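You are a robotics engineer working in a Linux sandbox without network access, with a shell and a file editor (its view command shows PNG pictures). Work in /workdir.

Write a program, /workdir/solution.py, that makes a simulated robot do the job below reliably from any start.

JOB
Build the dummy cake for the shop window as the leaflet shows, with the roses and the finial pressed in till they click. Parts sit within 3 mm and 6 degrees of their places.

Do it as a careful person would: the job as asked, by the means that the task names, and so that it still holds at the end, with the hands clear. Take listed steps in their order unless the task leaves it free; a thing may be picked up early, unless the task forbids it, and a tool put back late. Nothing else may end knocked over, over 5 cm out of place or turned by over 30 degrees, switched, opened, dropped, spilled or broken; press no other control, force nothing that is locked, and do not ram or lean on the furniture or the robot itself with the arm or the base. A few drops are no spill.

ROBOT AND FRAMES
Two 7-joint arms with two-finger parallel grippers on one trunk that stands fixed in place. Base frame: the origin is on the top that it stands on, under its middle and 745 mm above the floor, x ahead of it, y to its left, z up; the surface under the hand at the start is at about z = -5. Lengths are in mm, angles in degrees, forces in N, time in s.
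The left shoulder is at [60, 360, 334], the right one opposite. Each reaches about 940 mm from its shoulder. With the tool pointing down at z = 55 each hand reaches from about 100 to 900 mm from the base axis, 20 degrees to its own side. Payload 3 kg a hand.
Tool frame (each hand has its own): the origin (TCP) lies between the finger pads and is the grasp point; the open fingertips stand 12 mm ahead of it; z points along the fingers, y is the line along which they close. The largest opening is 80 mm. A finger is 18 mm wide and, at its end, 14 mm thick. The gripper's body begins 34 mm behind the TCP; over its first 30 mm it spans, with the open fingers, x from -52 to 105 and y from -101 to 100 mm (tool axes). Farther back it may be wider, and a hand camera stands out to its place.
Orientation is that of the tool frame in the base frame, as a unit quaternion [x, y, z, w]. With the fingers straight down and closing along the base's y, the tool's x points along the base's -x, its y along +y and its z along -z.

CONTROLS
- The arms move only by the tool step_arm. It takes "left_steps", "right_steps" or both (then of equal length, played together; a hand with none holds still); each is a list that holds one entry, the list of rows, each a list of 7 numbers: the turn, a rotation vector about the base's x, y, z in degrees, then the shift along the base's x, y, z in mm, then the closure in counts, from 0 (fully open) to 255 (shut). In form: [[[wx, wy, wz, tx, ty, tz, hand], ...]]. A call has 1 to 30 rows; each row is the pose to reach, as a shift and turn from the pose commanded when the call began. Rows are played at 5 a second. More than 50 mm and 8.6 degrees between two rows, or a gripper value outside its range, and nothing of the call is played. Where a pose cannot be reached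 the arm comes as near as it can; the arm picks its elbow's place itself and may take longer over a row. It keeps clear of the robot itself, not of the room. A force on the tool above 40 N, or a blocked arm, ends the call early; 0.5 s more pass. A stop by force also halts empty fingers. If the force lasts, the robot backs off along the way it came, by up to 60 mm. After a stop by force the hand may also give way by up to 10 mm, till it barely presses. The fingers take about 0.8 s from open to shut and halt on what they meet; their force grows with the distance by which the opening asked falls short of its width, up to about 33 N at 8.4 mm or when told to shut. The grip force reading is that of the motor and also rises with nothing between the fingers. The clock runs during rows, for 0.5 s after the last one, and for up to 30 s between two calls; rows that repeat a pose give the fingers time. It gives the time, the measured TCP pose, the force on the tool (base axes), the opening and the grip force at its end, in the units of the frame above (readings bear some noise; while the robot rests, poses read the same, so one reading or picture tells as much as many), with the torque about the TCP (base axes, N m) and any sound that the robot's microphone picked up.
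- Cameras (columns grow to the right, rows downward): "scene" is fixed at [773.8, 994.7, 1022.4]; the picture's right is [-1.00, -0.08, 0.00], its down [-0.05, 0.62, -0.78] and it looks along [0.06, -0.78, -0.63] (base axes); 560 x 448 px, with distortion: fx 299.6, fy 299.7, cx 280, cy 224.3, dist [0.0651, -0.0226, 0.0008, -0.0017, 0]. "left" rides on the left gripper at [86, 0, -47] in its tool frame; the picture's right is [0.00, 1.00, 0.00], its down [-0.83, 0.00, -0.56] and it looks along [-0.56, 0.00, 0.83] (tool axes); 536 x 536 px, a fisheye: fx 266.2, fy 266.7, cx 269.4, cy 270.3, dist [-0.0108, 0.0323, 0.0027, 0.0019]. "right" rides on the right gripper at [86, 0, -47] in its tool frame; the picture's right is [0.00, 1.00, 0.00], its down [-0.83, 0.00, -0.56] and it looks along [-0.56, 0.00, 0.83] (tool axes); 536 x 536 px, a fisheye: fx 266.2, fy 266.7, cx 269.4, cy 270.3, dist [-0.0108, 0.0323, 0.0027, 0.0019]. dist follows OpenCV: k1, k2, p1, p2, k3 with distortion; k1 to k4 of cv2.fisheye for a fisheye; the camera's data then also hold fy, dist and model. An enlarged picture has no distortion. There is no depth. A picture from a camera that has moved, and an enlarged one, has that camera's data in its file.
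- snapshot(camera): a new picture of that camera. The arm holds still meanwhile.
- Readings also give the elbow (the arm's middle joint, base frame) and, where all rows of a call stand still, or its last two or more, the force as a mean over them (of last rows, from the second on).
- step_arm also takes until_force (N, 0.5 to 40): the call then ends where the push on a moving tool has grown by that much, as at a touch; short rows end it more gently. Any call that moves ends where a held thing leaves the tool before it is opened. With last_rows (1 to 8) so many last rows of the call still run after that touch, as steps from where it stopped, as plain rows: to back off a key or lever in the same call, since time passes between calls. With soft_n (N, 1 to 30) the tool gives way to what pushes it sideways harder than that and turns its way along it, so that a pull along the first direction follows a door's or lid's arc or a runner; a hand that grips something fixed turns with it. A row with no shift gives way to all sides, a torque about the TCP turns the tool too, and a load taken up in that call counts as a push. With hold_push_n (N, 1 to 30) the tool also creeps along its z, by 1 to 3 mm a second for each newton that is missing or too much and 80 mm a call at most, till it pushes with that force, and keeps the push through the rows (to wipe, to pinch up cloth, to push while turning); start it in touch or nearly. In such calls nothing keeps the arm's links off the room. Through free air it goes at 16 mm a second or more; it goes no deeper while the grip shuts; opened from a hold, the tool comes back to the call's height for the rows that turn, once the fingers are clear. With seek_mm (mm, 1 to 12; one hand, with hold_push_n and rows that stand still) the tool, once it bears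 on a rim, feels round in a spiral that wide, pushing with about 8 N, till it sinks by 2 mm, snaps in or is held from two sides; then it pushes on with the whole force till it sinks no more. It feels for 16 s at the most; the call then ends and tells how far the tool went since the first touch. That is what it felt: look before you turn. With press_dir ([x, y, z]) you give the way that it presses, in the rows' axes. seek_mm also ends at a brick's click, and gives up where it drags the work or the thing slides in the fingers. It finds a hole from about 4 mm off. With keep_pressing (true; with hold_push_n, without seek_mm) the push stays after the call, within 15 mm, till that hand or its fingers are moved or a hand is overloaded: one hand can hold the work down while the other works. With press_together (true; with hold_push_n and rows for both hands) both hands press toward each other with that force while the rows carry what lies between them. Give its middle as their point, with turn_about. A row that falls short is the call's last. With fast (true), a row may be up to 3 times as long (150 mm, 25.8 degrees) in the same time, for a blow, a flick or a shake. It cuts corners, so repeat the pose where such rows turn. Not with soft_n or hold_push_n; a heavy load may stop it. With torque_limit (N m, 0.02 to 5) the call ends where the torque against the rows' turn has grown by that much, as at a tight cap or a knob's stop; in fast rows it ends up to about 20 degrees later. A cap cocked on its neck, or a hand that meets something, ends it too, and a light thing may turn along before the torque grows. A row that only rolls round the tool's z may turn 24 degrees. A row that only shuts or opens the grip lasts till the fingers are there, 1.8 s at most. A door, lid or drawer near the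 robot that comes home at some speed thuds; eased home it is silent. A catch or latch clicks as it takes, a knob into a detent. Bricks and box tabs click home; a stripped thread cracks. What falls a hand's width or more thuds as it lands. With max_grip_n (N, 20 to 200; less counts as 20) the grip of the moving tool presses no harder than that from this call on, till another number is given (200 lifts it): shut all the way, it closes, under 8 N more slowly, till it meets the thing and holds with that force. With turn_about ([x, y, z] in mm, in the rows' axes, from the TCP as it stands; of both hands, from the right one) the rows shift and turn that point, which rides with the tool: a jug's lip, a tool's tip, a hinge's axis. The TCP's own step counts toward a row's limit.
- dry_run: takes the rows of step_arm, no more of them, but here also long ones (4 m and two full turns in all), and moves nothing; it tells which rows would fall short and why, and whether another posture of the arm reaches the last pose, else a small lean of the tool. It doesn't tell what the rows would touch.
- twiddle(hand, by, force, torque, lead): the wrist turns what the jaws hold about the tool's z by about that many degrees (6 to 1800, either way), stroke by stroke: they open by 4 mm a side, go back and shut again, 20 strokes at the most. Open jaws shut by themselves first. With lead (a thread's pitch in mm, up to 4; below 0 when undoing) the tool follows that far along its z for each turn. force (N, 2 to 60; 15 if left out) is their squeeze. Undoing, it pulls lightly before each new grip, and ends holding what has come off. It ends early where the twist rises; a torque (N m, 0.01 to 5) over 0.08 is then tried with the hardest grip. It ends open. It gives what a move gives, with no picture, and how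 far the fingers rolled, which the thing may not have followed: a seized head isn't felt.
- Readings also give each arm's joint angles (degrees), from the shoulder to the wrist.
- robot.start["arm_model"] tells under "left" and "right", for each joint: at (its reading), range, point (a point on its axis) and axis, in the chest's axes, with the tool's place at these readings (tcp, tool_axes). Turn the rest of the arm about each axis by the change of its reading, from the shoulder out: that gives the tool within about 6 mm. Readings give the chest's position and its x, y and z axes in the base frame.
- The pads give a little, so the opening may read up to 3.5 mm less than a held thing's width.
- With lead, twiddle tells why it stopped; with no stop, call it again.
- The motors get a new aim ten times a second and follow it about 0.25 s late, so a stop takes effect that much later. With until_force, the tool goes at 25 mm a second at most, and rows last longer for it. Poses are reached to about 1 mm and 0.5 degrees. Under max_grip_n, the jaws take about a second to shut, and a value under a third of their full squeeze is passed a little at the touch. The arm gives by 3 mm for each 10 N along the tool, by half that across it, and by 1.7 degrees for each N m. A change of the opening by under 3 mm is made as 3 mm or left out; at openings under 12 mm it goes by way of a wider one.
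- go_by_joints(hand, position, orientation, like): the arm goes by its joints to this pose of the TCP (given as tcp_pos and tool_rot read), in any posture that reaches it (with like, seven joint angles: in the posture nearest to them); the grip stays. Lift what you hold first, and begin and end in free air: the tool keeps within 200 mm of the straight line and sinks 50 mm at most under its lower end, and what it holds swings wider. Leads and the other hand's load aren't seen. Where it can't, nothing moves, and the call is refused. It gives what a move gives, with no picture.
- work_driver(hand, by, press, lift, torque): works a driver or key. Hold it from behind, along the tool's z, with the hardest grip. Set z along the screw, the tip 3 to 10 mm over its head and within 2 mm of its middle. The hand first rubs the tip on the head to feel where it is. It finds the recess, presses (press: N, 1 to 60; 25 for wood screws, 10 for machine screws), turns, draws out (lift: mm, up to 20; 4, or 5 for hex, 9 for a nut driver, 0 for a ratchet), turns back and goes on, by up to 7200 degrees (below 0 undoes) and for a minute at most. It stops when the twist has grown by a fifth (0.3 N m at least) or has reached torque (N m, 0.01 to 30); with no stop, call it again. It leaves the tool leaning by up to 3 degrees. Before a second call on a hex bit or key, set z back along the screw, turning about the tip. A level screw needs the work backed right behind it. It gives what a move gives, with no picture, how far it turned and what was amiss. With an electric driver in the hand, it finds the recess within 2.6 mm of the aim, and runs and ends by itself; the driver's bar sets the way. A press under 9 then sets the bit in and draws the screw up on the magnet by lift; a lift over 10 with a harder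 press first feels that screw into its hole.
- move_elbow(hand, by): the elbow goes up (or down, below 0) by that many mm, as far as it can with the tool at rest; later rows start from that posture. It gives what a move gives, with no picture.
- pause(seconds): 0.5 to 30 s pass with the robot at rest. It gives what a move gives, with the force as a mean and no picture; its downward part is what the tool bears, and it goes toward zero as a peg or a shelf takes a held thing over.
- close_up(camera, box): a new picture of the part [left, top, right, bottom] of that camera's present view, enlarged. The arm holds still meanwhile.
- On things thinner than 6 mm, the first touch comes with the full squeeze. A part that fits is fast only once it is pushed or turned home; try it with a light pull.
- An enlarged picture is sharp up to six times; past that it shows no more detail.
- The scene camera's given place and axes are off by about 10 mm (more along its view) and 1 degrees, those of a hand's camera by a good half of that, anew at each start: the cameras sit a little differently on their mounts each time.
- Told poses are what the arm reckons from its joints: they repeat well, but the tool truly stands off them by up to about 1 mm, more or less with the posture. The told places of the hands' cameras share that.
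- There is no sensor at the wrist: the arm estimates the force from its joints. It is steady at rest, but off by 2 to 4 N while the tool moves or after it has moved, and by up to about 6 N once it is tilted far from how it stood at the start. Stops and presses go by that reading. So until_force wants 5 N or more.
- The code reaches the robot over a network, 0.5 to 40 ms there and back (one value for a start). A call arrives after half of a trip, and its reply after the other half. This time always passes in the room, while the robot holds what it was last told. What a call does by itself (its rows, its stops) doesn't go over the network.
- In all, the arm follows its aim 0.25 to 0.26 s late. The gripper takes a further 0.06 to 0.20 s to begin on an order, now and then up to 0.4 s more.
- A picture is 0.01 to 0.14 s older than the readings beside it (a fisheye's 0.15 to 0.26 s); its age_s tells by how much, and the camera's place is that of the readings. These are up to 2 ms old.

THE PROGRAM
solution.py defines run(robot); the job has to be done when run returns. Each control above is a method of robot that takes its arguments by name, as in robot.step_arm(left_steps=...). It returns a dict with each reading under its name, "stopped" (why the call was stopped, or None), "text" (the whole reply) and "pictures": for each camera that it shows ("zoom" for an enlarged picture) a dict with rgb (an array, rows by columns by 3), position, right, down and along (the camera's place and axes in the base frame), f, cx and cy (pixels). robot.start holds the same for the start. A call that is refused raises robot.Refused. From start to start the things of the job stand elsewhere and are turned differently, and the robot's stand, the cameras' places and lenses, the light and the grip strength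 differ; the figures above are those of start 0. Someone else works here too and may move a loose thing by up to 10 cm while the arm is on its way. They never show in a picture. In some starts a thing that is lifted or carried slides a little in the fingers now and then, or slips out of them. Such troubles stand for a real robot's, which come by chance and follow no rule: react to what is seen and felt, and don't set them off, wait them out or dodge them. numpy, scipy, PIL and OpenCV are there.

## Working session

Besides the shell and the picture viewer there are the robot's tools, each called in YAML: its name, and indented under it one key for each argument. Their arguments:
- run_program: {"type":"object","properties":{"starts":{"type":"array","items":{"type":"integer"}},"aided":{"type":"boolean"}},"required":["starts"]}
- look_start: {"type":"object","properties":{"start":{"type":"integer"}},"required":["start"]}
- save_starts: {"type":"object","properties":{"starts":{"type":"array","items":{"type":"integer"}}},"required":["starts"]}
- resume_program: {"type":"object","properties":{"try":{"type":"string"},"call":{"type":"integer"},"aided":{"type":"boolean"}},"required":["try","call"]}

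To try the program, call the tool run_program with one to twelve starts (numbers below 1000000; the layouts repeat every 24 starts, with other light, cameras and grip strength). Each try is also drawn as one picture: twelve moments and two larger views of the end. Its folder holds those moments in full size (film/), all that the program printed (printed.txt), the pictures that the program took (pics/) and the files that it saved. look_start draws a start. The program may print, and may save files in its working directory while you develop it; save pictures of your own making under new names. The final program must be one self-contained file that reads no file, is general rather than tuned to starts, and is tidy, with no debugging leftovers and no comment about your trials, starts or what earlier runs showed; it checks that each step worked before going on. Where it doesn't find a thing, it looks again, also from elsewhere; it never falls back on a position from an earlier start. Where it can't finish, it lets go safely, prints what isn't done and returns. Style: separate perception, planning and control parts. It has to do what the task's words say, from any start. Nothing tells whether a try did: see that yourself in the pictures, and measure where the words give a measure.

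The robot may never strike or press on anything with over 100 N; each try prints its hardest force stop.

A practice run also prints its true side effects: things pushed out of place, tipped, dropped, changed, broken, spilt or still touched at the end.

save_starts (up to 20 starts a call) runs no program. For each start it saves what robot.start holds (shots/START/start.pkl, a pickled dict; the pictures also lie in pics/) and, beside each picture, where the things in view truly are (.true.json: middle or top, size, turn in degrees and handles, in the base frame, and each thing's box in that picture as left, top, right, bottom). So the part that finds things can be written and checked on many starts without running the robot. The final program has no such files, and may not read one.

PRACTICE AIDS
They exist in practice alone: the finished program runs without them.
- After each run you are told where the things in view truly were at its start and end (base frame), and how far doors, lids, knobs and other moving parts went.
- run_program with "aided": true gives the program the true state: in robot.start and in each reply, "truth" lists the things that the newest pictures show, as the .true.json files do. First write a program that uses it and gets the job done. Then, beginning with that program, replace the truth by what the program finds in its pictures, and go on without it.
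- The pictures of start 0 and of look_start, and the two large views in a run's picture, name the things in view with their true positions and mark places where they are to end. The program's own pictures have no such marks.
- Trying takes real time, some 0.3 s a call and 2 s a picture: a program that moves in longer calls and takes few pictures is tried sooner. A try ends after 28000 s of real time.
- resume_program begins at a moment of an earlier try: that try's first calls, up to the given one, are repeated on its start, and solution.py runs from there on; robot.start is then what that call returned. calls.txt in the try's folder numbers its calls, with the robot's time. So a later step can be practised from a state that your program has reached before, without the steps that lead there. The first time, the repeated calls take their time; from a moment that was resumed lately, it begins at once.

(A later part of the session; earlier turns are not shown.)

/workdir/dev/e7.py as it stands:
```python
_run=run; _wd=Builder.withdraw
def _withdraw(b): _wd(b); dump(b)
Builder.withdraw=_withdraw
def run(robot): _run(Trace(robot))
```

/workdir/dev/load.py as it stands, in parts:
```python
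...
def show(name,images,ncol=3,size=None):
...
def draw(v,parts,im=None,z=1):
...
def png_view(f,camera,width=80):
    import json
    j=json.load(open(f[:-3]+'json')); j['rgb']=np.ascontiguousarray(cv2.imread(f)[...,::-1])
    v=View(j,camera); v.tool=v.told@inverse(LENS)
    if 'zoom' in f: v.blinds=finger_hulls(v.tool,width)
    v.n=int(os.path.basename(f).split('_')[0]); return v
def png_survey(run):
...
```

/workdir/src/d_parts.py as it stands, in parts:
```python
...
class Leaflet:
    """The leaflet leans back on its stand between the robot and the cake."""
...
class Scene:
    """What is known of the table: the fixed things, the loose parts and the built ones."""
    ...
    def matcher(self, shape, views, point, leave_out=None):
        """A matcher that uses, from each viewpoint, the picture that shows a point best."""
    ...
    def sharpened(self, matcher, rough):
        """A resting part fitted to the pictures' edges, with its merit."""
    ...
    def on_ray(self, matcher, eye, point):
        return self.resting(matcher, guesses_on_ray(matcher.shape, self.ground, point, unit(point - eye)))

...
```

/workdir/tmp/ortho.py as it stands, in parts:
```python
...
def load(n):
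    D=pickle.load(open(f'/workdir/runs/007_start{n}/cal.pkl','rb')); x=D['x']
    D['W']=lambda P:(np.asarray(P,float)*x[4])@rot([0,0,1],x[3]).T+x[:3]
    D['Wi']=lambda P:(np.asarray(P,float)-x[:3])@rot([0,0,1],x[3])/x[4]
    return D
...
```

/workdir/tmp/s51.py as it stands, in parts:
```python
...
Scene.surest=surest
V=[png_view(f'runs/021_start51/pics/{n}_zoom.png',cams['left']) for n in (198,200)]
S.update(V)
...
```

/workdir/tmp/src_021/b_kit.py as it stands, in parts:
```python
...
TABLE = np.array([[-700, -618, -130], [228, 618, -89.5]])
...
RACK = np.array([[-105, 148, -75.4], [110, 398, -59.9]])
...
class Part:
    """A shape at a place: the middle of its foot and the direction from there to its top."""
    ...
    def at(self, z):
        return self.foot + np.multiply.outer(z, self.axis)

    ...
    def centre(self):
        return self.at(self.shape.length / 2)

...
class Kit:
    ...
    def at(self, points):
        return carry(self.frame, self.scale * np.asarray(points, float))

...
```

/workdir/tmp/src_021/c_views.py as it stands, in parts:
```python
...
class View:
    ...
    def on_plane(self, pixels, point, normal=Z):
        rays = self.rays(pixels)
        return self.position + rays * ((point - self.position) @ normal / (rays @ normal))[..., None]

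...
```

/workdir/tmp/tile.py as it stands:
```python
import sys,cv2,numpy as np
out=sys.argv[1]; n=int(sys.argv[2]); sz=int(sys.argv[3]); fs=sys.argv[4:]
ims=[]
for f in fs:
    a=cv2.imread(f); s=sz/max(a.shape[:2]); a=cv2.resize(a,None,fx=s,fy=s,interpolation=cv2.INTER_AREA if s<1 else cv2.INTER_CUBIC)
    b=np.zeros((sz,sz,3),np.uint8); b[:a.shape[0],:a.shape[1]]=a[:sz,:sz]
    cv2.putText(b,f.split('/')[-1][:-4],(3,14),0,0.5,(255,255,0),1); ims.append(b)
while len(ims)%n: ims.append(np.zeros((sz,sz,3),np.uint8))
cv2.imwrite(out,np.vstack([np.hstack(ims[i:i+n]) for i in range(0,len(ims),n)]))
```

run_program:
  starts: [55,58,59,60,62,65,71,75,77,80]

```text
start 55: the program ran to its end; ended at 1581 s after 786 calls; force stops 0; side effects: none; picture: runs/024_start55/film.png
truly, at the start (base frame, mm): middle cake tier middle [560.0, -329.0, 43.0], turned 110.0 degrees; top cake tier middle [676.0, -500.0, 37.0], turned 124.0 degrees; cake pillar middle [397.0, 257.0, 0.0], turned -174.0 degrees; cake pillar middle [591.0, 327.0, 25.0], turned 91.0 degrees; cake pillar middle [458.0, 127.0, 25.0], turned -142.0 degrees; cake pillar middle [466.0, 328.0, 25.0], turned -164.0 degrees; cake pillar middle [476.0, 171.0, 13.0], turned 5.0 degrees; cake pillar middle [453.0, 211.0, 8.0], turned -26.0 degrees; pink sugar rose middle [787.0, 163.0, 1.0], turned -65.0 degrees; pink sugar rose middle [720.0, 275.0, 15.0], turned -40.0 degrees; pink sugar rose middle [717.0, 129.0, 15.0], turned -152.0 degrees; pink sugar rose middle [723.0, 217.0, 15.0], turned -135.0 degrees; pink sugar rose middle [537.0, 340.0, 1.0], turned 71.0 degrees; pink sugar rose middle [596.0, 175.0, 23.0], turned 0.0 degrees; yellow sugar rose middle [474.0, 75.0,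 15.0], turned -155.0 degrees; yellow sugar rose middle [740.0, 59.0, 15.0], turned -97.0 degrees
truly, at the end (base frame, mm): middle cake tier middle [597.0, -98.0, 167.0], turned -30.0 degrees; top cake tier middle [598.0, -97.0, 263.0], turned -150.0 degrees; cake pillar middle [564.0, -98.0, 201.0], turned 19.0 degrees; cake pillar middle [543.0, -99.0, 100.0], turned 97.0 degrees; cake pillar middle [626.0, -145.0, 100.0], turned 51.0 degrees; cake pillar middle [625.0, -51.0, 100.0], turned -5.0 degrees; cake pillar middle [614.0, -126.0, 201.0], turned 47.0 degrees; cake pillar middle [615.0, -68.0, 201.0], turned -76.0 degrees; pink sugar rose middle [597.0, -8.0, 83.0], turned -114.0 degrees; pink sugar rose middle [520.0, -144.0, 83.0], turned 125.0 degrees; pink sugar rose middle [676.0, -142.0, 83.0], turned 49.0 degrees; pink sugar rose middle [598.0, -188.0, 83.0], turned 157.0 degrees; pink sugar rose middle [519.0, -54.0, 83.0], turned -93.0 degrees; pink sugar rose middle [675.0, -52.0, 83.0], turned 126.0 degrees; yellow sugar rose middle [570.0, -50.0, 184.0], turned 107.0 degrees; yellow sugar rose middle [652.0, -98.0, 184.0], turned 84.0 degrees
The cake is built.

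start 58: the program ran to its end; ended at 1497 s after 737 calls; force stops 0; side effects: none; picture: runs/024_start58/film.png
truly, at the start (base frame, mm): middle cake tier middle [470.0, -368.0, 45.0], turned 90.0 degrees; top cake tier middle [640.0, -364.0, 40.0], turned -76.0 degrees; cake pillar middle [688.0, 79.0, 17.0], turned -5.0 degrees; cake pillar middle [413.0, 254.0, 9.0], turned 80.0 degrees; cake pillar middle [769.0, 184.0, 3.0], turned -136.0 degrees; cake pillar middle [650.0, 333.0, 27.0], turned -28.0 degrees; cake pillar middle [580.0, 373.0, 3.0], turned -2.0 degrees; cake pillar middle [433.0, 178.0, 17.0], turned 175.0 degrees; pink sugar rose middle [723.0, 109.0, 5.0], turned 38.0 degrees; pink sugar rose middle [564.0, 245.0, 26.0], turned -5.0 degrees; pink sugar rose middle [713.0, 251.0, 18.0], turned 178.0 degrees; pink sugar rose middle [520.0, 346.0, 10.0], turned 172.0 degrees; pink sugar rose middle [678.0, -68.0, 16.0], turned -120.0 degrees; pink sugar rose middle [727.0, 348.0, 3.0], turned 127.0 degrees; yellow sugar rose middle [740.0, 10.0, 5.0], turned -111.0 degrees; yellow sugar rose middle [681.0, 152.0, 18.0], turned -126.0 degrees
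truly, at the end (base frame, mm): middle cake tier middle [535.0, -71.0, 167.0], turned -156.0 degrees; top cake tier middle [536.0, -72.0, 260.0], turned -36.0 degrees; cake pillar middle [555.0, -44.0, 200.0], turned 23.0 degrees; cake pillar middle [566.0, -27.0, 101.0], turned -77.0 degrees; cake pillar middle [504.0, -68.0, 200.0], turned -106.0 degrees; cake pillar middle [482.0, -66.0, 101.0], turned -54.0 degrees; cake pillar middle [558.0, -120.0, 101.0], turned 112.0 degrees; cake pillar middle [549.0, -101.0, 200.0], turned -125.0 degrees; pink sugar rose middle [527.0, -159.0, 85.0], turned -17.0 degrees; pink sugar rose middle [615.0, -34.0, 85.0], turned 110.0 degrees; pink sugar rose middle [463.0, -20.0, 85.0], turned 39.0 degrees; pink sugar rose middle [607.0, -122.0, 85.0], turned -44.0 degrees; pink sugar rose middle [543.0, 17.0, 85.0], turned 49.0 degrees; pink sugar rose middle [455.0, -108.0, 85.0], turned 48.0 degrees; yellow sugar rose middle [588.0, -77.0, 183.0], turned -171.0 degrees; yellow sugar rose middle [514.0, -22.0, 183.0], turned 62.0 degrees
The cake is built.

start 59: the program ran to its end; ended at 1419 s after 740 calls; force stops 0; side effects: none; picture: runs/024_start59/film.png
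truly, at the start (base frame, mm): middle cake tier middle [445.0, -319.0, 45.0], turned 94.0 degrees; top cake tier middle [690.0, -306.0, 36.0], turned -122.0 degrees; cake pillar middle [336.0, 270.0, 4.0], turned -21.0 degrees; cake pillar middle [432.0, 189.0, 42.0], turned 91.0 degrees; cake pillar middle [675.0, 142.0, 12.0], turned -59.0 degrees; cake pillar middle [699.0, 166.0, 4.0], turned 100.0 degrees; cake pillar middle [369.0, 306.0, 28.0], turned -105.0 degrees; cake pillar middle [633.0, 323.0, 17.0], turned -174.0 degrees; pink sugar rose middle [554.0, 411.0, 6.0], turned 2.0 degrees; pink sugar rose middle [377.0, 391.0, 6.0], turned -179.0 degrees; pink sugar rose middle [373.0, 200.0, 8.0], turned -172.0 degrees; pink sugar rose middle [694.0, 55.0, 4.0], turned 33.0 degrees; pink sugar rose middle [665.0, 4.0, 18.0], turned 115.0 degrees; pink sugar rose middle [714.0, 245.0, 4.0], turned -173.0 degrees; yellow sugar rose middle [622.0, 281.0, 19.0], turned -111.0 degrees; yellow sugar rose middle [620.0, 437.0, 4.0], turned -116.0 degrees
truly, at the end (base frame, mm): middle cake tier middle [512.0, -20.0, 162.0], turned -29.0 degrees; top cake tier middle [511.0, -20.0, 252.0], turned -29.0 degrees; cake pillar middle [480.0, -21.0, 194.0], turned 106.0 degrees; cake pillar middle [536.0, 26.0, 99.0], turned -141.0 degrees; cake pillar middle [526.0, 8.0, 194.0], turned 63.0 degrees; cake pillar middle [538.0, -64.0, 99.0], turned 27.0 degrees; cake pillar middle [459.0, -21.0, 99.0], turned -54.0 degrees; cake pillar middle [528.0, -47.0, 194.0], turned -84.0 degrees; pink sugar rose middle [436.0, 21.0, 83.0], turned 72.0 degrees; pink sugar rose middle [513.0, -105.0, 83.0], turned 109.0 degrees; pink sugar rose middle [585.0, -60.0,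 83.0], turned -8.0 degrees; pink sugar rose middle [584.0, 25.0, 83.0], turned 45.0 degrees; pink sugar rose middle [438.0, -64.0, 83.0], turned -22.0 degrees; pink sugar rose middle [509.0, 65.0, 83.0], turned -126.0 degrees; yellow sugar rose middle [487.0, -65.0, 178.0], turned -24.0 degrees; yellow sugar rose middle [563.0, -19.0, 178.0], turned -164.0 degrees
The cake is built.

start 60: the program ran to its end; ended at 1568 s after 807 calls; force stops 0; side effects: none; picture: runs/024_start60/film.png
truly, at the start (base frame, mm): middle cake tier middle [478.0, -252.0, 46.0], turned -84.0 degrees; top cake tier middle [685.0, -241.0, 41.0], turned -152.0 degrees; cake pillar middle [708.0, -24.0, 28.0], turned 75.0 degrees; cake pillar middle [466.0, 253.0, 43.0], turned 91.0 degrees; cake pillar middle [724.0, 323.0, 4.0], turned 171.0 degrees; cake pillar middle [684.0, 255.0, 18.0], turned -20.0 degrees; cake pillar middle [345.0, 235.0, 4.0], turned -116.0 degrees; cake pillar middle [405.0, 225.0, 28.0], turned 21.0 degrees; pink sugar rose middle [428.0, 490.0, 6.0], turned -65.0 degrees; pink sugar rose middle [662.0, 393.0, 19.0], turned 155.0 degrees; pink sugar rose middle [717.0, 23.0, 6.0], turned -34.0 degrees; pink sugar rose middle [572.0, 443.0, 9.0], turned 112.0 degrees; pink sugar rose middle [667.0, 181.0, 19.0], turned -78.0 degrees; pink sugar rose middle [423.0, 264.0, 19.0], turned 170.0 degrees; yellow sugar rose middle [710.0, 196.0, 4.0], turned 89.0 degrees; yellow sugar rose middle [425.0, 385.0, 19.0], turned 142.0 degrees
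truly, at the end (base frame, mm): middle cake tier middle [545.0, 39.0, 166.0], turned -30.0 degrees; top cake tier middle [544.0, 40.0, 258.0], turned -30.0 degrees; cake pillar middle [572.0, -6.0, 101.0], turned 104.0 degrees; cake pillar middle [492.0, 39.0, 101.0], turned 108.0 degrees; cake pillar middle [561.0, 67.0, 198.0], turned 146.0 degrees; cake pillar middle [513.0, 39.0, 198.0], turned 65.0 degrees; cake pillar middle [561.0, 12.0, 198.0], turned 143.0 degrees; cake pillar middle [571.0, 86.0, 101.0], turned 167.0 degrees; pink sugar rose middle [469.0, 82.0, 85.0], turned -65.0 degrees; pink sugar rose middle [545.0, -47.0, 85.0], turned 1.0 degrees; pink sugar rose middle [620.0, -3.0, 85.0], turned -18.0 degrees; pink sugar rose middle [543.0, 126.0, 85.0], turned 75.0 degrees; pink sugar rose middle [619.0, 84.0, 85.0], turned 96.0 degrees; pink sugar rose middle [470.0, -5.0, 85.0], turned -38.0 degrees; yellow sugar rose middle [519.0, 85.0, 182.0], turned 97.0 degrees; yellow sugar rose middle [519.0, -6.0, 182.0], turned 4.0 degrees
Trying again: the fingers met something over a pink rose.
The cake is built.

start 62: the program ran to its end; ended at 1365 s after 722 calls; force stops 0; side effects: none; picture: runs/024_start62/film.png
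truly, at the start (base frame, mm): middle cake tier middle [505.0, -336.0, 50.0], turned 104.0 degrees; top cake tier middle [576.0, -503.0, 45.0], turned 173.0 degrees; cake pillar middle [465.0, 168.0, 33.0], turned -60.0 degrees; cake pillar middle [714.0, 85.0, 22.0], turned 160.0 degrees; cake pillar middle [508.0, 309.0, 33.0], turned 164.0 degrees; cake pillar middle [577.0, 302.0, 33.0], turned -100.0 degrees; cake pillar middle [791.0, 156.0, 8.0], turned -37.0 degrees; cake pillar middle [765.0, 121.0, 17.0], turned 94.0 degrees; pink sugar rose middle [476.0, 107.0, 24.0], turned 165.0 degrees; pink sugar rose middle [724.0, -7.0, 21.0], turned 126.0 degrees; pink sugar rose middle [735.0, 261.0, 23.0], turned -150.0 degrees; pink sugar rose middle [477.0, 244.0, 23.0], turned 72.0 degrees; pink sugar rose middle [723.0, -63.0, 23.0], turned -122.0 degrees; pink sugar rose middle [807.0, 217.0, 8.0], turned -20.0 degrees; yellow sugar rose middle [750.0, -333.0, 10.0], turned 118.0 degrees; yellow sugar rose middle [680.0, 141.0, 31.0], turned -6.0 degrees
truly, at the end (base frame, mm): middle cake tier middle [570.0, -116.0, 172.0], turned 83.0 degrees; top cake tier middle [569.0, -117.0, 266.0], turned -157.0 degrees; cake pillar middle [590.0, -165.0, 107.0], turned -34.0 degrees; cake pillar middle [582.0, -146.0, 205.0], turned -6.0 degrees; cake pillar middle [515.0, -109.0, 107.0], turned 145.0 degrees; cake pillar middle [601.0, -73.0, 107.0], turned -44.0 degrees; cake pillar middle [537.0, -113.0, 205.0], turned -156.0 degrees; cake pillar middle [589.0, -90.0, 205.0], turned 55.0 degrees; pink sugar rose middle [640.0, -168.0, 90.0], turned 72.0 degrees; pink sugar rose middle [650.0, -81.0, 90.0], turned -35.0 degrees; pink sugar rose middle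 [559.0, -204.0, 90.0], turned 55.0 degrees; pink sugar rose middle [498.0, -63.0, 90.0], turned 76.0 degrees; pink sugar rose middle [488.0, -151.0, 90.0], turned -108.0 degrees; pink sugar rose middle [579.0, -28.0, 90.0], turned 65.0 degrees; yellow sugar rose middle [538.0, -159.0, 189.0], turned 66.0 degrees; yellow sugar rose middle [623.0, -123.0, 189.0], turned 40.0 degrees
The cake is built.

start 65: the program ran to its end; ended at 1776 s after 799 calls; force stops 0; side effects: none; picture: runs/024_start65/film.png
truly, at the start (base frame, mm): middle cake tier middle [545.0, -387.0, 48.0], turned 107.0 degrees; top cake tier middle [729.0, -474.0, 43.0], turned 89.0 degrees; cake pillar middle [785.0, -103.0, 7.0], turned -103.0 degrees; cake pillar middle [471.0, 238.0, 20.0], turned -172.0 degrees; cake pillar middle [583.0, 343.0, 12.0], turned -122.0 degrees; cake pillar middle [518.0, 335.0, 31.0], turned 144.0 degrees; cake pillar middle [474.0, 81.0, 20.0], turned 11.0 degrees; cake pillar middle [762.0, 122.0, 31.0], turned 138.0 degrees; pink sugar rose middle [448.0, 126.0, 13.0], turned -16.0 degrees; pink sugar rose middle [764.0, 170.0, 8.0], turned -65.0 degrees; pink sugar rose middle [739.0, 322.0, 11.0], turned 106.0 degrees; pink sugar rose middle [714.0, 128.0, 22.0], turned 24.0 degrees; pink sugar rose middle [797.0, -52.0, 8.0], turned -140.0 degrees; pink sugar rose middle [728.0, 76.0, 21.0], turned -92.0 degrees; yellow sugar rose middle [669.0, 83.0, 29.0], turned -1.0 degrees; yellow sugar rose middle [736.0, 220.0, 21.0], turned -85.0 degrees
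truly, at the end (base frame, mm): middle cake tier middle [584.0, -83.0, 169.0], turned -32.0 degrees; top cake tier middle [584.0, -83.0, 262.0], turned 88.0 degrees; cake pillar middle [599.0, -111.0, 202.0], turned 145.0 degrees; cake pillar middle [552.0, -82.0, 202.0], turned 105.0 degrees; cake pillar middle [610.0, -129.0, 104.0], turned -154.0 degrees; cake pillar middle [531.0, -81.0, 104.0], turned 138.0 degrees; cake pillar middle [601.0, -55.0, 202.0], turned 165.0 degrees; cake pillar middle [612.0, -36.0, 104.0], turned 170.0 degrees; pink sugar rose middle [582.0, -170.0, 88.0], turned -56.0 degrees; pink sugar rose middle [659.0, -128.0, 88.0], turned 160.0 degrees; pink sugar rose middle [586.0, 6.0, 88.0], turned 11.0 degrees; pink sugar rose middle [507.0, -124.0, 88.0], turned 83.0 degrees; pink sugar rose middle [509.0, -36.0, 88.0], turned -23.0 degrees; pink sugar rose middle [661.0, -40.0, 88.0], turned 53.0 degrees; yellow sugar rose middle [637.0, -85.0, 186.0], turned 39.0 degrees; yellow sugar rose middle [556.0, -128.0, 186.0], turned 157.0 degrees
Trying again: the fingers met something over a pink rose.
The cake is built.

start 71: the program ran to its end; ended at 1361 s after 693 calls; force stops 0; side effects: none; picture: runs/024_start71/film.png
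truly, at the start (base frame, mm): middle cake tier middle [483.0, -446.0, 48.0], turned -77.0 degrees; top cake tier middle [682.0, -517.0, 43.0], turned -56.0 degrees; cake pillar middle [711.0, 27.0, 18.0], turned -83.0 degrees; cake pillar middle [567.0, 277.0, 12.0], turned -178.0 degrees; cake pillar middle [437.0, 265.0, 30.0], turned 15.0 degrees; cake pillar middle [446.0, 135.0, 19.0], turned 3.0 degrees; cake pillar middle [620.0, 263.0, 30.0], turned -169.0 degrees; cake pillar middle [517.0, 289.0, 6.0], turned 174.0 degrees; pink sugar rose middle [380.0, 51.0, 7.0], turned 108.0 degrees; pink sugar rose middle [731.0, 270.0, 7.0], turned 106.0 degrees; pink sugar rose middle [744.0, -262.0, 8.0], turned -94.0 degrees; pink sugar rose middle [405.0, 226.0, 13.0], turned 174.0 degrees; pink sugar rose middle [398.0, 31.0, 7.0], turned -121.0 degrees; pink sugar rose middle [743.0, 168.0, 7.0], turned -87.0 degrees; yellow sugar rose middle [732.0, -10.0, 13.0], turned 10.0 degrees; yellow sugar rose middle [704.0, 62.0, 19.0], turned -128.0 degrees
truly, at the end (base frame, mm): middle cake tier middle [560.0, -151.0, 170.0], turned -150.0 degrees; top cake tier middle [559.0, -150.0, 264.0], turned -30.0 degrees; cake pillar middle [576.0, -122.0, 203.0], turned -16.0 degrees; cake pillar middle [586.0, -196.0, 104.0], turned 144.0 degrees; cake pillar middle [506.0, -149.0, 104.0], turned 115.0 degrees; cake pillar middle [576.0, -179.0, 203.0], turned 46.0 degrees; cake pillar middle [587.0, -103.0, 104.0], turned -132.0 degrees; cake pillar middle [527.0, -150.0, 203.0], turned -26.0 degrees; pink sugar rose middle [561.0, -61.0, 88.0], turned -75.0 degrees; pink sugar rose middle [559.0, -238.0, 88.0], turned 105.0 degrees; pink sugar rose middle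 [483.0, -193.0, 88.0], turned 7.0 degrees; pink sugar rose middle [636.0, -195.0, 88.0], turned 167.0 degrees; pink sugar rose middle [637.0, -106.0, 88.0], turned 105.0 degrees; pink sugar rose middle [484.0, -105.0, 88.0], turned 55.0 degrees; yellow sugar rose middle [533.0, -197.0, 187.0], turned 56.0 degrees; yellow sugar rose middle [613.0, -151.0, 187.0], turned 96.0 degrees
The cake is built.

start 75: the program ran to its end; ended at 1135 s after 620 calls; force stops 0; side effects: none; picture: runs/024_start75/film.png
truly, at the start (base frame, mm): middle cake tier middle [542.0, -353.0, 46.0], turned -154.0 degrees; top cake tier middle [733.0, -443.0, 37.0], turned 23.0 degrees; cake pillar middle [392.0, 118.0, 5.0], turned -89.0 degrees; cake pillar middle [500.0, 107.0, 44.0], turned 89.0 degrees; cake pillar middle [501.0, 156.0, 44.0], turned 88.0 degrees; cake pillar middle [747.0, -2.0, 11.0], turned -96.0 degrees; cake pillar middle [699.0, 84.0, 18.0], turned -175.0 degrees; cake pillar middle [577.0, 292.0, 29.0], turned 111.0 degrees; pink sugar rose middle [440.0, 325.0, 7.0], turned -3.0 degrees; pink sugar rose middle [423.0, 225.0, 11.0], turned -162.0 degrees; pink sugar rose middle [688.0, 28.0, 18.0], turned -110.0 degrees; pink sugar rose middle [702.0, 269.0, 20.0], turned -50.0 degrees; pink sugar rose middle [411.0, -6.0, 5.0], turned -108.0 degrees; pink sugar rose middle [647.0, 302.0, 6.0], turned -19.0 degrees; yellow sugar rose middle [800.0, 133.0, 4.0], turned 17.0 degrees; yellow sugar rose middle [724.0, 138.0, 18.0], turned -134.0 degrees
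truly, at the end (base frame, mm): middle cake tier middle [567.0, -108.0, 165.0], turned 88.0 degrees; top cake tier middle [567.0, -108.0, 256.0], turned -32.0 degrees; cake pillar middle [584.0, -80.0, 197.0], turned 72.0 degrees; cake pillar middle [592.0, -153.0, 101.0], turned 43.0 degrees; cake pillar middle [595.0, -63.0, 101.0], turned -15.0 degrees; cake pillar middle [536.0, -107.0, 197.0], turned -55.0 degrees; cake pillar middle [583.0, -136.0, 197.0], turned 26.0 degrees; cake pillar middle [515.0, -106.0, 101.0], turned 96.0 degrees; pink sugar rose middle [494.0, -61.0, 85.0], turned 15.0 degrees; pink sugar rose middle [640.0, -152.0, 85.0], turned -35.0 degrees; pink sugar rose middle [491.0, -147.0, 85.0], turned 67.0 degrees; pink sugar rose middle [570.0, -21.0, 85.0], turned 74.0 degrees; pink sugar rose middle [564.0, -193.0, 85.0], turned 7.0 degrees; pink sugar rose middle [643.0, -66.0, 85.0], turned 56.0 degrees; yellow sugar rose middle [540.0, -152.0, 181.0], turned 162.0 degrees; yellow sugar rose middle [543.0, -62.0, 181.0], turned 104.0 degrees
The cake is built.

start 77: the program ran to its end; ended at 1430 s after 740 calls; force stops 0; side effects: none; picture: runs/024_start77/film.png
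truly, at the start (base frame, mm): middle cake tier middle [484.0, -474.0, 45.0], turned 174.0 degrees; top cake tier middle [664.0, -474.0, 40.0], turned -19.0 degrees; cake pillar middle [419.0, 57.0, 18.0], turned -50.0 degrees; cake pillar middle [742.0, 129.0, 28.0], turned -67.0 degrees; cake pillar middle [421.0, 192.0, 4.0], turned -9.0 degrees; cake pillar middle [636.0, 227.0, 8.0], turned -29.0 degrees; cake pillar middle [423.0, 16.0, 4.0], turned 163.0 degrees; cake pillar middle [734.0, -41.0, 4.0], turned -5.0 degrees; pink sugar rose middle [749.0, 64.0, 6.0], turned 166.0 degrees; pink sugar rose middle [711.0, 66.0, 18.0], turned 0.0 degrees; pink sugar rose middle [726.0, -147.0, 10.0], turned 77.0 degrees; pink sugar rose middle [797.0, 6.0, 6.0], turned -153.0 degrees; pink sugar rose middle [560.0, 227.0, 10.0], turned -33.0 degrees; pink sugar rose middle [575.0, 77.0, 26.0], turned -5.0 degrees; yellow sugar rose middle [462.0, 115.0, 19.0], turned -51.0 degrees; yellow sugar rose middle [747.0, -97.0, 5.0], turned 13.0 degrees
truly, at the end (base frame, mm): middle cake tier middle [551.0, -186.0, 165.0], turned -35.0 degrees; top cake tier middle [551.0, -187.0, 257.0], turned -35.0 degrees; cake pillar middle [519.0, -183.0, 198.0], turned -91.0 degrees; cake pillar middle [498.0, -181.0, 100.0], turned -39.0 degrees; cake pillar middle [573.0, -234.0, 100.0], turned 126.0 degrees; cake pillar middle [582.0, -143.0, 100.0], turned -177.0 degrees; cake pillar middle [564.0, -215.0, 198.0], turned 105.0 degrees; cake pillar middle [570.0, -160.0, 198.0], turned -156.0 degrees; pink sugar rose middle [472.0, -222.0, 84.0], turned 168.0 degrees; pink sugar rose middle [559.0, -99.0, 84.0], turned 7.0 degrees; pink sugar rose middle [622.0, -236.0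, 84.0], turned 133.0 degrees; pink sugar rose middle [480.0, -135.0, 84.0], turned 51.0 degrees; pink sugar rose middle [543.0, -272.0, 84.0], turned 76.0 degrees; pink sugar rose middle [630.0, -149.0, 84.0], turned -58.0 degrees; yellow sugar rose middle [529.0, -138.0, 181.0], turned 66.0 degrees; yellow sugar rose middle [603.0, -191.0, 181.0], turned 105.0 degrees
The cake is built.

start 80: the program ran to its end; ended at 3189 s after 1525 calls; force stops 0; side effects: none; picture: runs/024_start80/film.png
truly, at the start (base frame, mm): middle cake tier middle [477.0, -335.0, 46.0], turned 113.0 degrees; top cake tier middle [597.0, -527.0, 37.0], turned 124.0 degrees; cake pillar middle [615.0, 269.0, 17.0], turned -10.0 degrees; cake pillar middle [332.0, 128.0, 4.0], turned 17.0 degrees; cake pillar middle [344.0, 44.0, 4.0], turned -175.0 degrees; cake pillar middle [638.0, 67.0, 17.0], turned -21.0 degrees; cake pillar middle [546.0, 315.0, 8.0], turned 162.0 degrees; cake pillar middle [621.0, 111.0, 17.0], turned 177.0 degrees; pink sugar rose middle [431.0, 299.0, 11.0], turned 160.0 degrees; pink sugar rose middle [570.0, 313.0, 6.0], turned 159.0 degrees; pink sugar rose middle [573.0, 111.0, 27.0], turned 3.0 degrees; pink sugar rose middle [709.0, 200.0, 6.0], turned 146.0 degrees; pink sugar rose middle [674.0, -54.0, 11.0], turned -16.0 degrees; pink sugar rose middle [353.0, 191.0, 8.0], turned -149.0 degrees; yellow sugar rose middle [688.0, 176.0, 6.0], turned 22.0 degrees; yellow sugar rose middle [342.0, 307.0, 6.0], turned -167.0 degrees
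truly, at the end (base frame, mm): middle cake tier middle [503.0, -110.0, 167.0], turned -27.0 degrees; top cake tier middle [512.0, 106.0, 56.0], turned 18.0 degrees; cake pillar middle [472.0, -112.0, 200.0], turned 37.0 degrees; cake pillar middle [528.0, -62.0, 102.0], turned 136.0 degrees; cake pillar middle [521.0, -137.0, 207.0], turned -148.0 degrees; cake pillar middle [533.0, -154.0, 102.0], turned -124.0 degrees; cake pillar middle [451.0, -113.0, 102.0], turned 76.0 degrees; cake pillar middle [518.0, -81.0, 200.0], turned -21.0 degrees; pink sugar rose middle [430.0, -157.0, 85.0], turned 158.0 degrees; pink sugar rose middle [582.0, -149.0, 85.0], turned 104.0 degrees; pink sugar rose middle [577.0, -62.0, 85.0], turned 91.0 degrees; pink sugar rose middle [499.0, -22.0, 85.0], turned 156.0 degrees; pink sugar rose middle [508.0, -197.0, 85.0], turned 36.0 degrees; pink sugar rose middle [426.0, -70.0, 85.0], turned 70.0 degrees; yellow sugar rose middle [556.0, -107.0, 183.0], turned -134.0 degrees; yellow sugar rose middle [475.0, -66.0, 183.0], turned -145.0 degrees
Trying again: the pink rose has slid in the fingers.
Trying again: a pillar is not where it was.
Trying again: the top tier does not go in.
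Trying again: the top tier does not go in.
Trying again: the top tier does not go in.
Trying again: the top tier does not go in.
Trying again: the top tier does not go in.
Trying again: the top tier does not go in.
Trying again: the top tier does not go in.
Trying again: the top tier does not go in.
Trying again: the top tier does not go in.
The cake is not finished: the top tier does not go in. Not put on yet: 1 finial, 1 top tier.
```

```bash
cd /workdir; ls runs/024_start80/pics/*.png | xargs -n1 basename | sed 's/_zoom.png//' | sort -n | tr '\n' ' ' | cut -c1-1500; cat src/e_checks.py | head -120
```

```text
000_left.png 000_right.png 000_scene.png 001_left.png 002_right.png 008_right.png 011_right.png 012 013 014 015 016 018_right.png 019 020 021 022 023 025 029 031 034 045_left.png 046 047 048 049 050 054_left.png 055 056 057 058 059 061 064 067 070 078 085 093 094 095 097 098 099 120 123 126 128 133 140 149 150 151 168 176 187 188 189 206 212 222 225 230 236 243 244 245 259 265 275 282 287 293 301 302 303 320 327 337 344 350 356 361 362 363 373 382 392 394 399 405 413 416 420 426 432 433 434 451 458 460 465 471 480 483 489 495 500 501 502 508 515 521 525 526 527 533 539 546 555 558 563 570 575 576 577 583 588 594 595 605 606 612 618 622 626 633 640 641 642 663 669 675 676 677 689 695 704 706 712 718 726 728 732 739 747 748 749 751 752 753 769 775 779 780 781 788 795 801 809 811 817 824 829 830 831 833 834 835 841 847 853 867 871 876 882 887 888 889 895 899 905 915 916 921 922 924 925 930 931 933 934 939 940 942 943 948 949 964 967 973 980 988 989 995 996 1001 1002 1004 1005 1010 1011 1013 1014 1019 1020 1022 1023 1041 1043 1048 1054 1057 1058 1064 1065 1070 1071 1073 1074 1079 1080 1082 1083 1088 1089 1091 1092 1110 1112 1117 1124 1127 1128 1135 1136 1138 1139 1144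 1145 1150 1151 1153 1154 1159 1160 1179 1181 1186 1192 1195 1196 1203 1204 1209 1210 1212 1213 1218 1219 1222 1223 1228 1229 1247 1249 1254 1260 1263 1264 1270 1271 1276 1277 1279 1280 1285 1286 1289 1290 1295 1296 1298 1299 1316 1318 1323 1329 1332 1333 1338 1339 1344 1345 1347 1348 1353 1354 1356 1357 1363 1364 13
# ======================================================================================
# Perception: held parts and their places
# ======================================================================================

def smoothed(view, point):
    return blur(np.sqrt(view.rgb + np.float32(30)), max(0.7, 0.15 * view.px_per_mm(point)))


def contrast(view, image, points, across, weights=None):
    """For each row of points: how plainly the picture changes across them."""
    inner, outer = (sample(image, view.project(points + side * across)) for side in (-1, 1))
    return np.average(np.sqrt(norm(inner - outer)), 1, weights)


def visible(view, part):
    """The pixels in which a part near its place can show: those that no finger covers."""
    return view.clear_of([hull for hull in view.blinds
                          if norm(hull.mean(0) - view.position) < norm(part.centre - view.position) + 5])


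def hidden_by(parts):
    return lambda points, eye: np.any([part.hides(points, eye) for part in parts], axis=0)


def displacement(view, parts, others, reach=3.0):
    """How far across the line of sight a picture shows some parts from their supposed places.
    Zero if too little of them shows past the fingers and the other parts, or only edge on."""
    points, across, trust = map(np.concatenate, zip(*(outline_points(part, view.position) for part in parts)))
    x, y = view.pixel_indices(points)
    shows = visible(view, parts[0])[y, x] > hidden_by(others)(points, view.position)
    edge_on = parts[0].shape.length < 1 and angle_between(view.position - parts[0].foot, Z) > 83
    if shows.sum() < 60 or edge_on:
        return np.zeros(3)
    points, across, trust = points[shows], across[shows], trust[shows]
    axes, image = frame_along(points.mean(0) - view.position)[:, :2], smoothed(view, points[0])

    def score(shifts, spread):
        return (contrast(view, image, points + (shifts @ axes.T)[:, None], max(0.25, 2 * spread) * across, trust)
                * (1 - 0.1 * (norm(shifts) / reach) ** 2))

    steps = np.linspace(-reach, reach, 29)
    return axes @ climb(score, grid(steps, steps), [reach / 25, reach / 80], keep=4)[0]


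def fit_rings(view, frame, scale, rings):
    """Turns and shifts a frame in its plane till the picture shows a threefold pattern of
    rings (pairs of centres and a radius) in it. None if they do not stand out."""
    spokes, image = ring(1, np.arange(0, 360, 18)), smoothed(view, frame[:3, 3])
    points = scale * np.vstack([centre + radius * spokes for centres, radius in rings for centre in centres])
    across = np.tile(spokes, (len(points) // len(spokes), 1))

    def frames(rows):
        return frame @ pose(turn(Z, rows[:, 2]), rows * [1, 1, 0])

    def score(rows, spread):
        moved = frames(rows)
        steps = max(0.3, 1.5 * spread) * across @ np.swapaxes(moved[:, :3, :3], 1, 2)
        return contrast(view, image, carry(moved, points), steps)

    rows = grid(np.arange(-3, 4, 1.5), np.arange(-3, 4, 1.5), np.arange(-60, 60, 2))
    best = climb(score, rows, np.geomspace(0.8, 0.05, 7), keep=6)[:1]
    clarity = score(best, 0.3)[0] / np.median(score(rows[::7], 0.3))
    note('rings', clarity.round(2), best[0])
    return frames(best)[0] if clarity > 1.5 else None


def top_face(tier, view):
    """The frame of the middle tier's sockets, or None."""
    rings = (UPPER_GOLD_SOCKETS, SOCKET_RING), (UPPER_GOLD_SOCKETS, PILLAR_HOLE), (YELLOW_SOCKETS, SOCKET_RING)
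    return fit_rings(view, shifted(tier.frame, tier.shape.seat * tier.axis), tier.shape.scale, rings)


def underside(tier, view):
    """The frame of the holes under the top tier, or None."""
    return fit_rings(view, tier.frame, tier.shape.scale, [(UPPER_GOLD_SOCKETS, PILLAR_HOLE)])


def fit_held(part, tool, view):
    """The place of a gripped part, which may have slid and pivoted between the pads, by the
    hand's own camera. Also gives the share of its outline that the picture bears out."""
    pads, closing = carry(tool, PAD_MIDDLE), tool[:3, 1]
    height, mask = (pads - part.foot) @ part.axis, visible(view, part)

    def belief(new):
        return np.r_[(new.at(height) - part.at(height)) / 2, (new.at(height) - pads) @ closing]

    best = part, 0.0
    squared = swing(part.axis, part.axis - 0.99 * closing * (closing @ part.axis))
    for rotation in [*turn(closing, [0, -12, 12, -25, 25]), squared]:
        start = part.carried(pose(rotation, pads - rotation @ pads))
        best = max(best, refine(start, [view], [mask], 3.5, belief), key=lambda fit: fit[1])
        if best[1] > 0.75:
            break
    return best


def cross_check(part, eye, view, others=()):
    """Corrects a part's place, as measured from one viewpoint, by a picture from another.
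    What that picture cannot tell, its depth, is taken from the first measurement."""
    first, second = unit(part.centre - eye), unit(part.centre - view.position)
    settled, mask = unit(second - 0.85 * first * (first @ second)), visible(view, part)
    unsettled = first - second * (first @ settled) / (second @ settled)

    def fit(depth):
        start = part.carried(pose(position=depth * unsettled))

        def belief(new):
            changes = np.array([new.centre - start.centre, (new.axis - start.axis) * 60])
            return np.r_[2 * changes.ravel(), 20 * changes @ settled]

        seen, share = refine(start, [view], [mask], 2.5, belief, hidden_by(others))
        return seen, share - 0.006 * norm(seen.foot - part.foot)

    return max(map(fit, np.arange(-7.5, 8, 2.5)), key=lambda result: result[1])[0]


def fit_placed(part, view):
    """The true place of a part that should stand as given, and the share of its outline seen."""
    sight = unit(part.centre - view.position)
    face = part.foot[2] + (0 if part.shape.is_tier else part.shape.seat)
```

```bash
cd /workdir; python3 tmp/tile.py tmp/a.png 6 260 $(for n in 689 695 704 706 712 718 726 728 732 739 747 749 751 753 769 775 779 781 788 795 801 809 811 817 824 829 831 835 841 847 853 867 876 882 889 895; do echo runs/024_start80/pics/${n}_zoom.png; done); sed -n 120,150p src/e_checks.py
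```

```text
    face = part.foot[2] + (0 if part.shape.is_tier else part.shape.seat)

    def fit(start):
        def belief(new):
            return np.r_[new.foot - start.foot, 20 * (new.foot - start.foot) @ sight, 60 * (new.axis - start.axis)]

        return refine(start, [view], [visible(view, part)], 3, belief, lambda points, _: points[:, 2] < face - 1.5)

    return max((fit(part.carried(pose(position=proud * Z))) for proud in (0, 4, 8)), key=lambda fit: fit[1])
```

View /workdir/tmp/a.png

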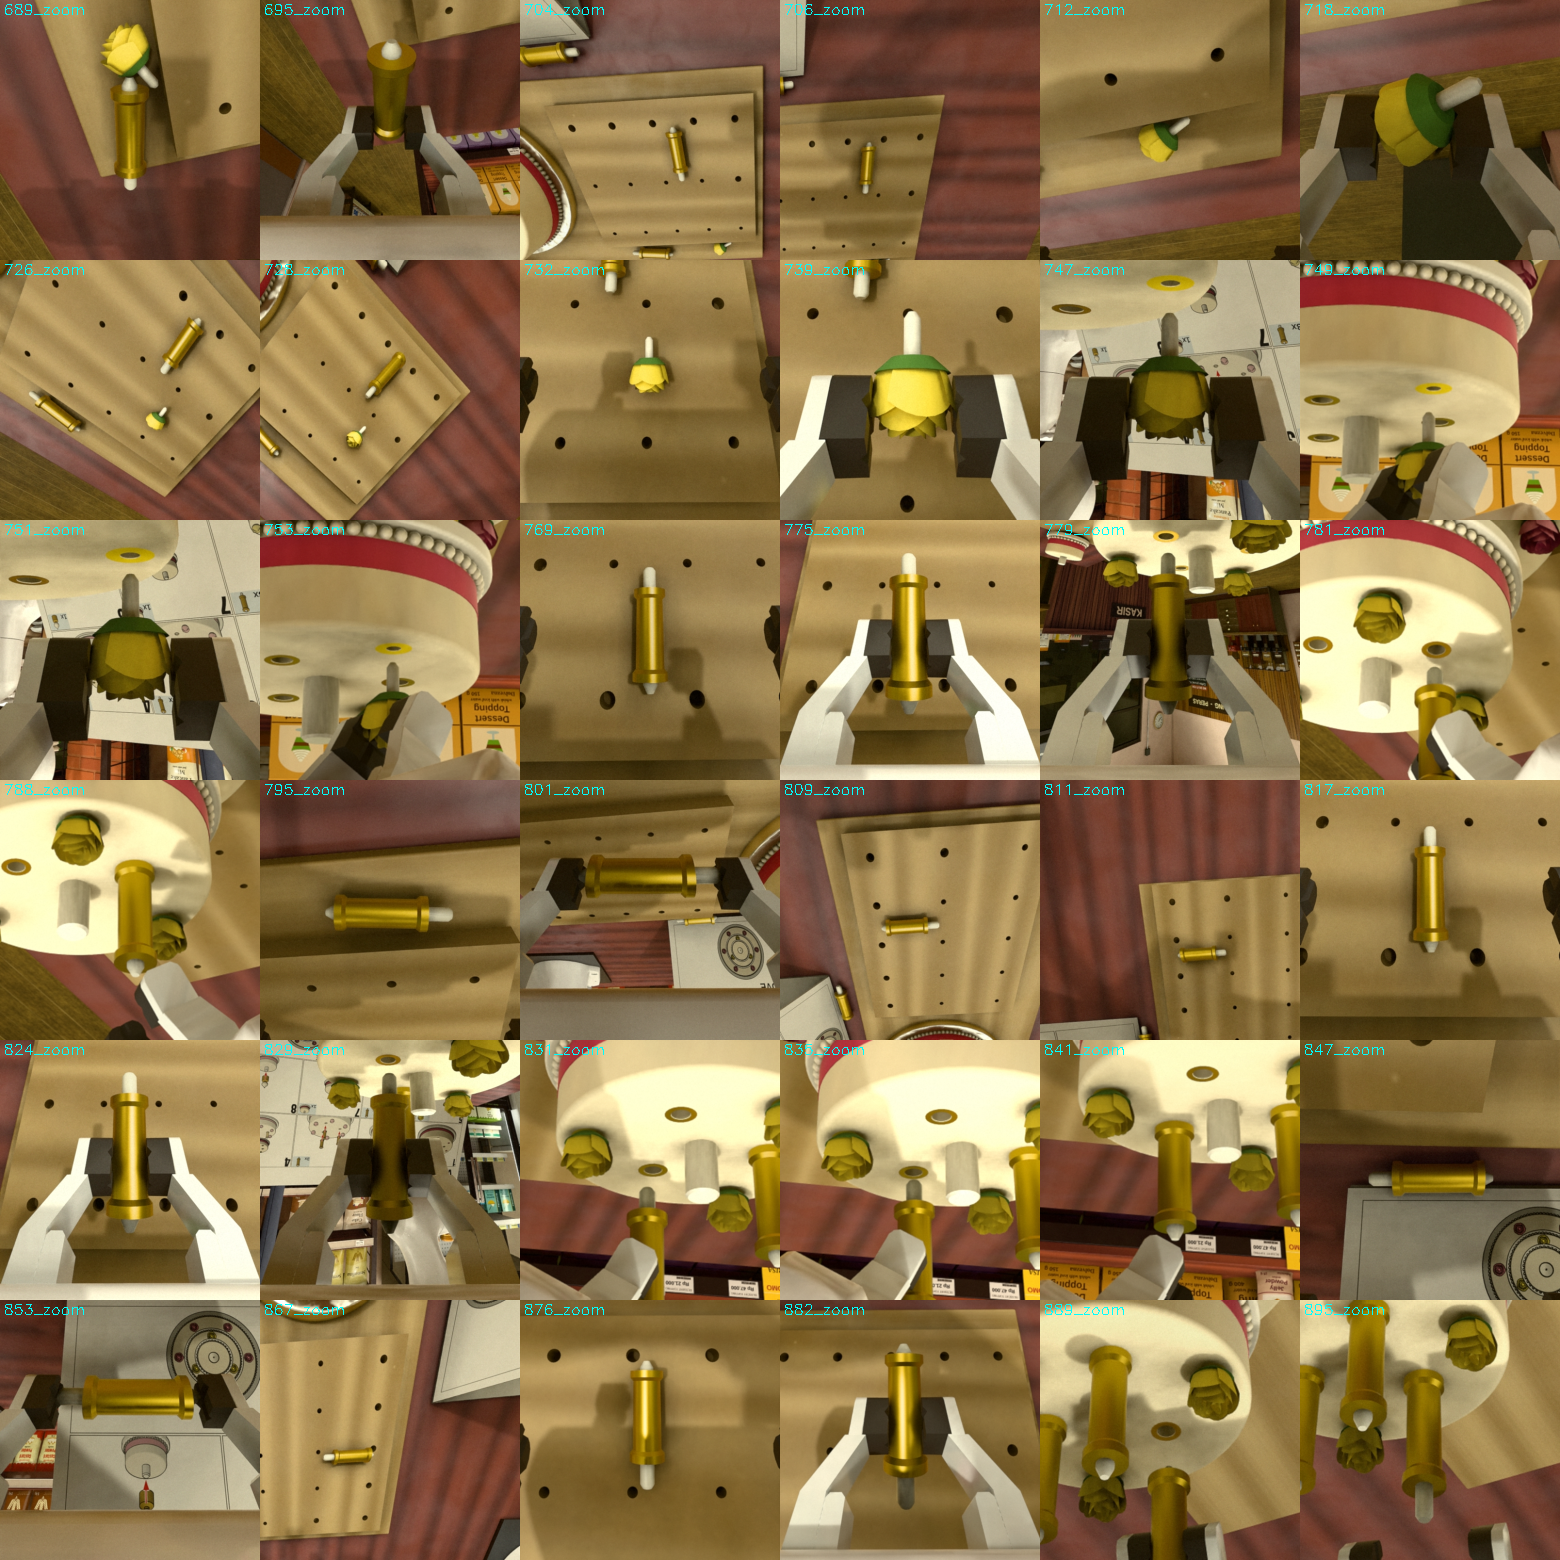

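```bash
cd /workdir; sed -n '/^def state/,/^def any_survey/p' dev/load.py; grep -n -A12 "^def keep" dev/e7.py; head -20 tmp/placed.py
```

```text
def state(run,n):
    d=pickle.load(open(f'/workdir/runs/{run}/state{n}.pkl','rb')); kit=Kit(*d['kit']); L=Leaflet.__new__(Leaflet); L.__dict__=d['leaf']; sc=Scene(kit,L)
    P=lambda p:p and Part(kit.shapes[p[0]],p[1],p[2]); sc.loose=[P(p) for p in d['loose']]; sc.built=[P(p) for p in d['built']]
    start=pickle.load(open(f'/workdir/runs/{run}/pics.pkl','rb')); arms=[FakeArm(start,'left'),FakeArm(start,'right')]; arms[0].other,arms[1].other=arms[::-1]
    for a,(T,q,w,h,m,wh) in zip(arms,d['arms']): a.pose=a.aim=T; a.joints=q; a.width=w; a.held=P(h); a.camera=Camera(m,wh); a.eye=carry(T,[86,0,-47])
    return sc,Planner(sc),arms
def view_of(r,arms):
    a=arms[r['hand']=='right']; v=View(r['pic'],a.camera,[h for n in('left','right') for h in finger_hulls(tool_of(r['state'],n),r['state'][n+'_gripper_width'])]); v.n=r['n']; v.truth=r['truth']; v.who=r['who']; return v
def hovers(run):
    n,H=pickle.load(open(f'/workdir/runs/{run}/hover.pkl','rb')); sc,pl,arms=state(run,n); R={r['n']:r for r in records(run)[1]}
    for h in H:
        sc.loose,sc.built=([Part(sc.kit.shapes[a],b,c) for a,b,c in h[k]] for k in('loose','built'))
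        yield sc,sc.loose[h['k']],view_of(R[h['n']],arms)
def true_of(p,T):
    t=min([t for t in T if NAMES.get(t['name'])==p.shape.name],key=lambda t:norm(p.centre-t['centre']),default=None)
    return t if t and norm(p.centre-t['centre'])<20 else None
def last_state(run): return max(int(f.split('state')[-1][:-4]) for f in glob.glob(f'/workdir/runs/{run}/state*.pkl'))
def some_records(run,upto):
    f=open(f'/workdir/runs/{run}/pics.pkl','rb'); start=pickle.load(f); out=[]
    while True:
        try: r=pickle.load(f)
        except Exception: break
        if r['n']>upto: break
        r['pic']['rgb']=cv2.imdecode(r['pic']['rgb'],-1); out.append(r)
    return out
def any_survey(i):
import re,sys,glob,numpy as np,collections
D=collections.defaultdict(list)
for f in sorted(glob.glob(f'runs/{sys.argv[1]}_start*/trace.txt')):
    for l in open(f):
        m=re.match(r'\s+# placed (\D+) (.*)',l)
        if m: D[m[1]].append([float(x) for x in re.findall(r'-?\d+\.\d*',m[2])][:6])
for k,v in D.items():
    v=np.array(v); print(k,len(v),'share',np.sort(v[:,0])[:5],np.median(v[:,0]),'xy',np.sort(np.hypot(v[:,1],v[:,2]))[-3:].round(1),'z',np.sort(v[:,3])[[0,1,len(v)//2,-2,-1]].round(1),'tilt',np.sort(np.degrees(np.hypot(v[:,4],v[:,5])))[-3:].round(1))
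```

```bash
cd /workdir; grep -rn -A6 "def keep" dev/*.py | grep -v base.py | cut -c1-330; cat mk.sh; ls runs/018_start33 runs/017_start20; cat > tmp/s80.py <<'E'
exec(open('/workdir/dev/load.py').read())
run='024_start80'
kit,out,cams=png_survey(run)
S=Scene(kit,Leaflet(out['right']['wide']+out['left']['wide'],kit))
def rev(p): return Part(p.shape,p.at(76.9*p.shape.scale),-p.axis)
sh=kit.shapes['pillar']; ims=[]
for ns in (847,),(867,871),(876,):
    V=[png_view(f'runs/{run}/pics/{n}_zoom.png',cams['left']) for n in ns]
    pt=V[0].on_plane(V[0].size*([.35,.58] if ns[0]==867 else .5),kit.at((TABLE if ns[0]==847 else RACK)[1])+9*Z)
    m=S.matcher(sh,V,pt); fits=S.on_ray(m,V[0].position,pt)
    f=max(fits,key=lambda f:f.merit); g=S.sharpened(m,rev(f))
    print(ns,[(x.centre.round(),x.axis,round(x.merit,2)) for x in fits+[g]])
    ims+=[draw(v,[f]) for v in V]
show('a',ims,4,380)
E
python3 tmp/s80.py
```

```text
--
dev/trace.py:30:def keep(tag,a,b,tool,views):
dev/trace.py-31-    with open('keep.pkl','ab') as f: pickle.dump(dict(tag=tag,n=TR.n,parts=[(p.shape.name,p.shape.scale,p.foot,p.axis) for p in(a,b)],tool=tool,views=[(v.n,v.told,v.camera.mount,v.camera.white,v.blinds) for v in views]),f)
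dev/trace.py-32-_vi=View.__init__
dev/trace.py-33-def _init(s,picture,*a,**k): _vi(s,picture,*a,**k); s.n=picture.get('n')
dev/trace.py-34-View.__init__=_init
dev/trace.py-35-def lean_of(m,part): f=-m.tool[:3,:3].T@part.axis; return round(float(np.degrees(np.arctan2(f[2],f[0])))),round(float(np.degrees(np.arcsin(np.clip(f[1],-1,1)))))
dev/trace.py-36-def dump(b):
cat src/*.py dev/trace.py dev/$1.py > solution.py && python3 -c "import solution"
runs/017_start20:
calls.txt
film
film.png
keep.pkl
pics
pics.pkl
printed.txt
solution.py
state448.pkl
state460.pkl
state546.pkl
state889.pkl
trace.txt

runs/018_start33:
calls.txt
film
film.png
keep.pkl
pics
pics.pkl
printed.txt
solution.py
state755.pkl
state848.pkl
trace.txt
(847,) [(array([343.,  44.,   3.]), array([ 0.08, -1.  , -0.  ]), np.float64(1.3)), (array([344.,  36.,   3.]), array([-0.09,  1.  , -0.01]), np.float64(1.12)), (array([344.,  36.,   3.]), array([-0.09,  1.  , -0.01]), np.float64(1.12))]
(867, 871) [(array([451., 162.,  33.]), array([-1.  , -0.05, -0.02]), np.float64(1.36)), (array([444., 162.,  32.]), array([1.  , 0.05, 0.02]), np.float64(1.19)), (array([444., 162.,  32.]), array([1.  , 0.05, 0.02]), np.float64(1.19))]
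(876,) [(array([453., 166.,  36.]), array([-1.  , -0.05, -0.04]), np.float64(1.37)), (array([445., 165.,  35.]), array([1.  , 0.05, 0.07]), np.float64(1.18)), (array([445., 165.,  35.]), array([1.  , 0.05, 0.07]), np.float64(1.18))]
```

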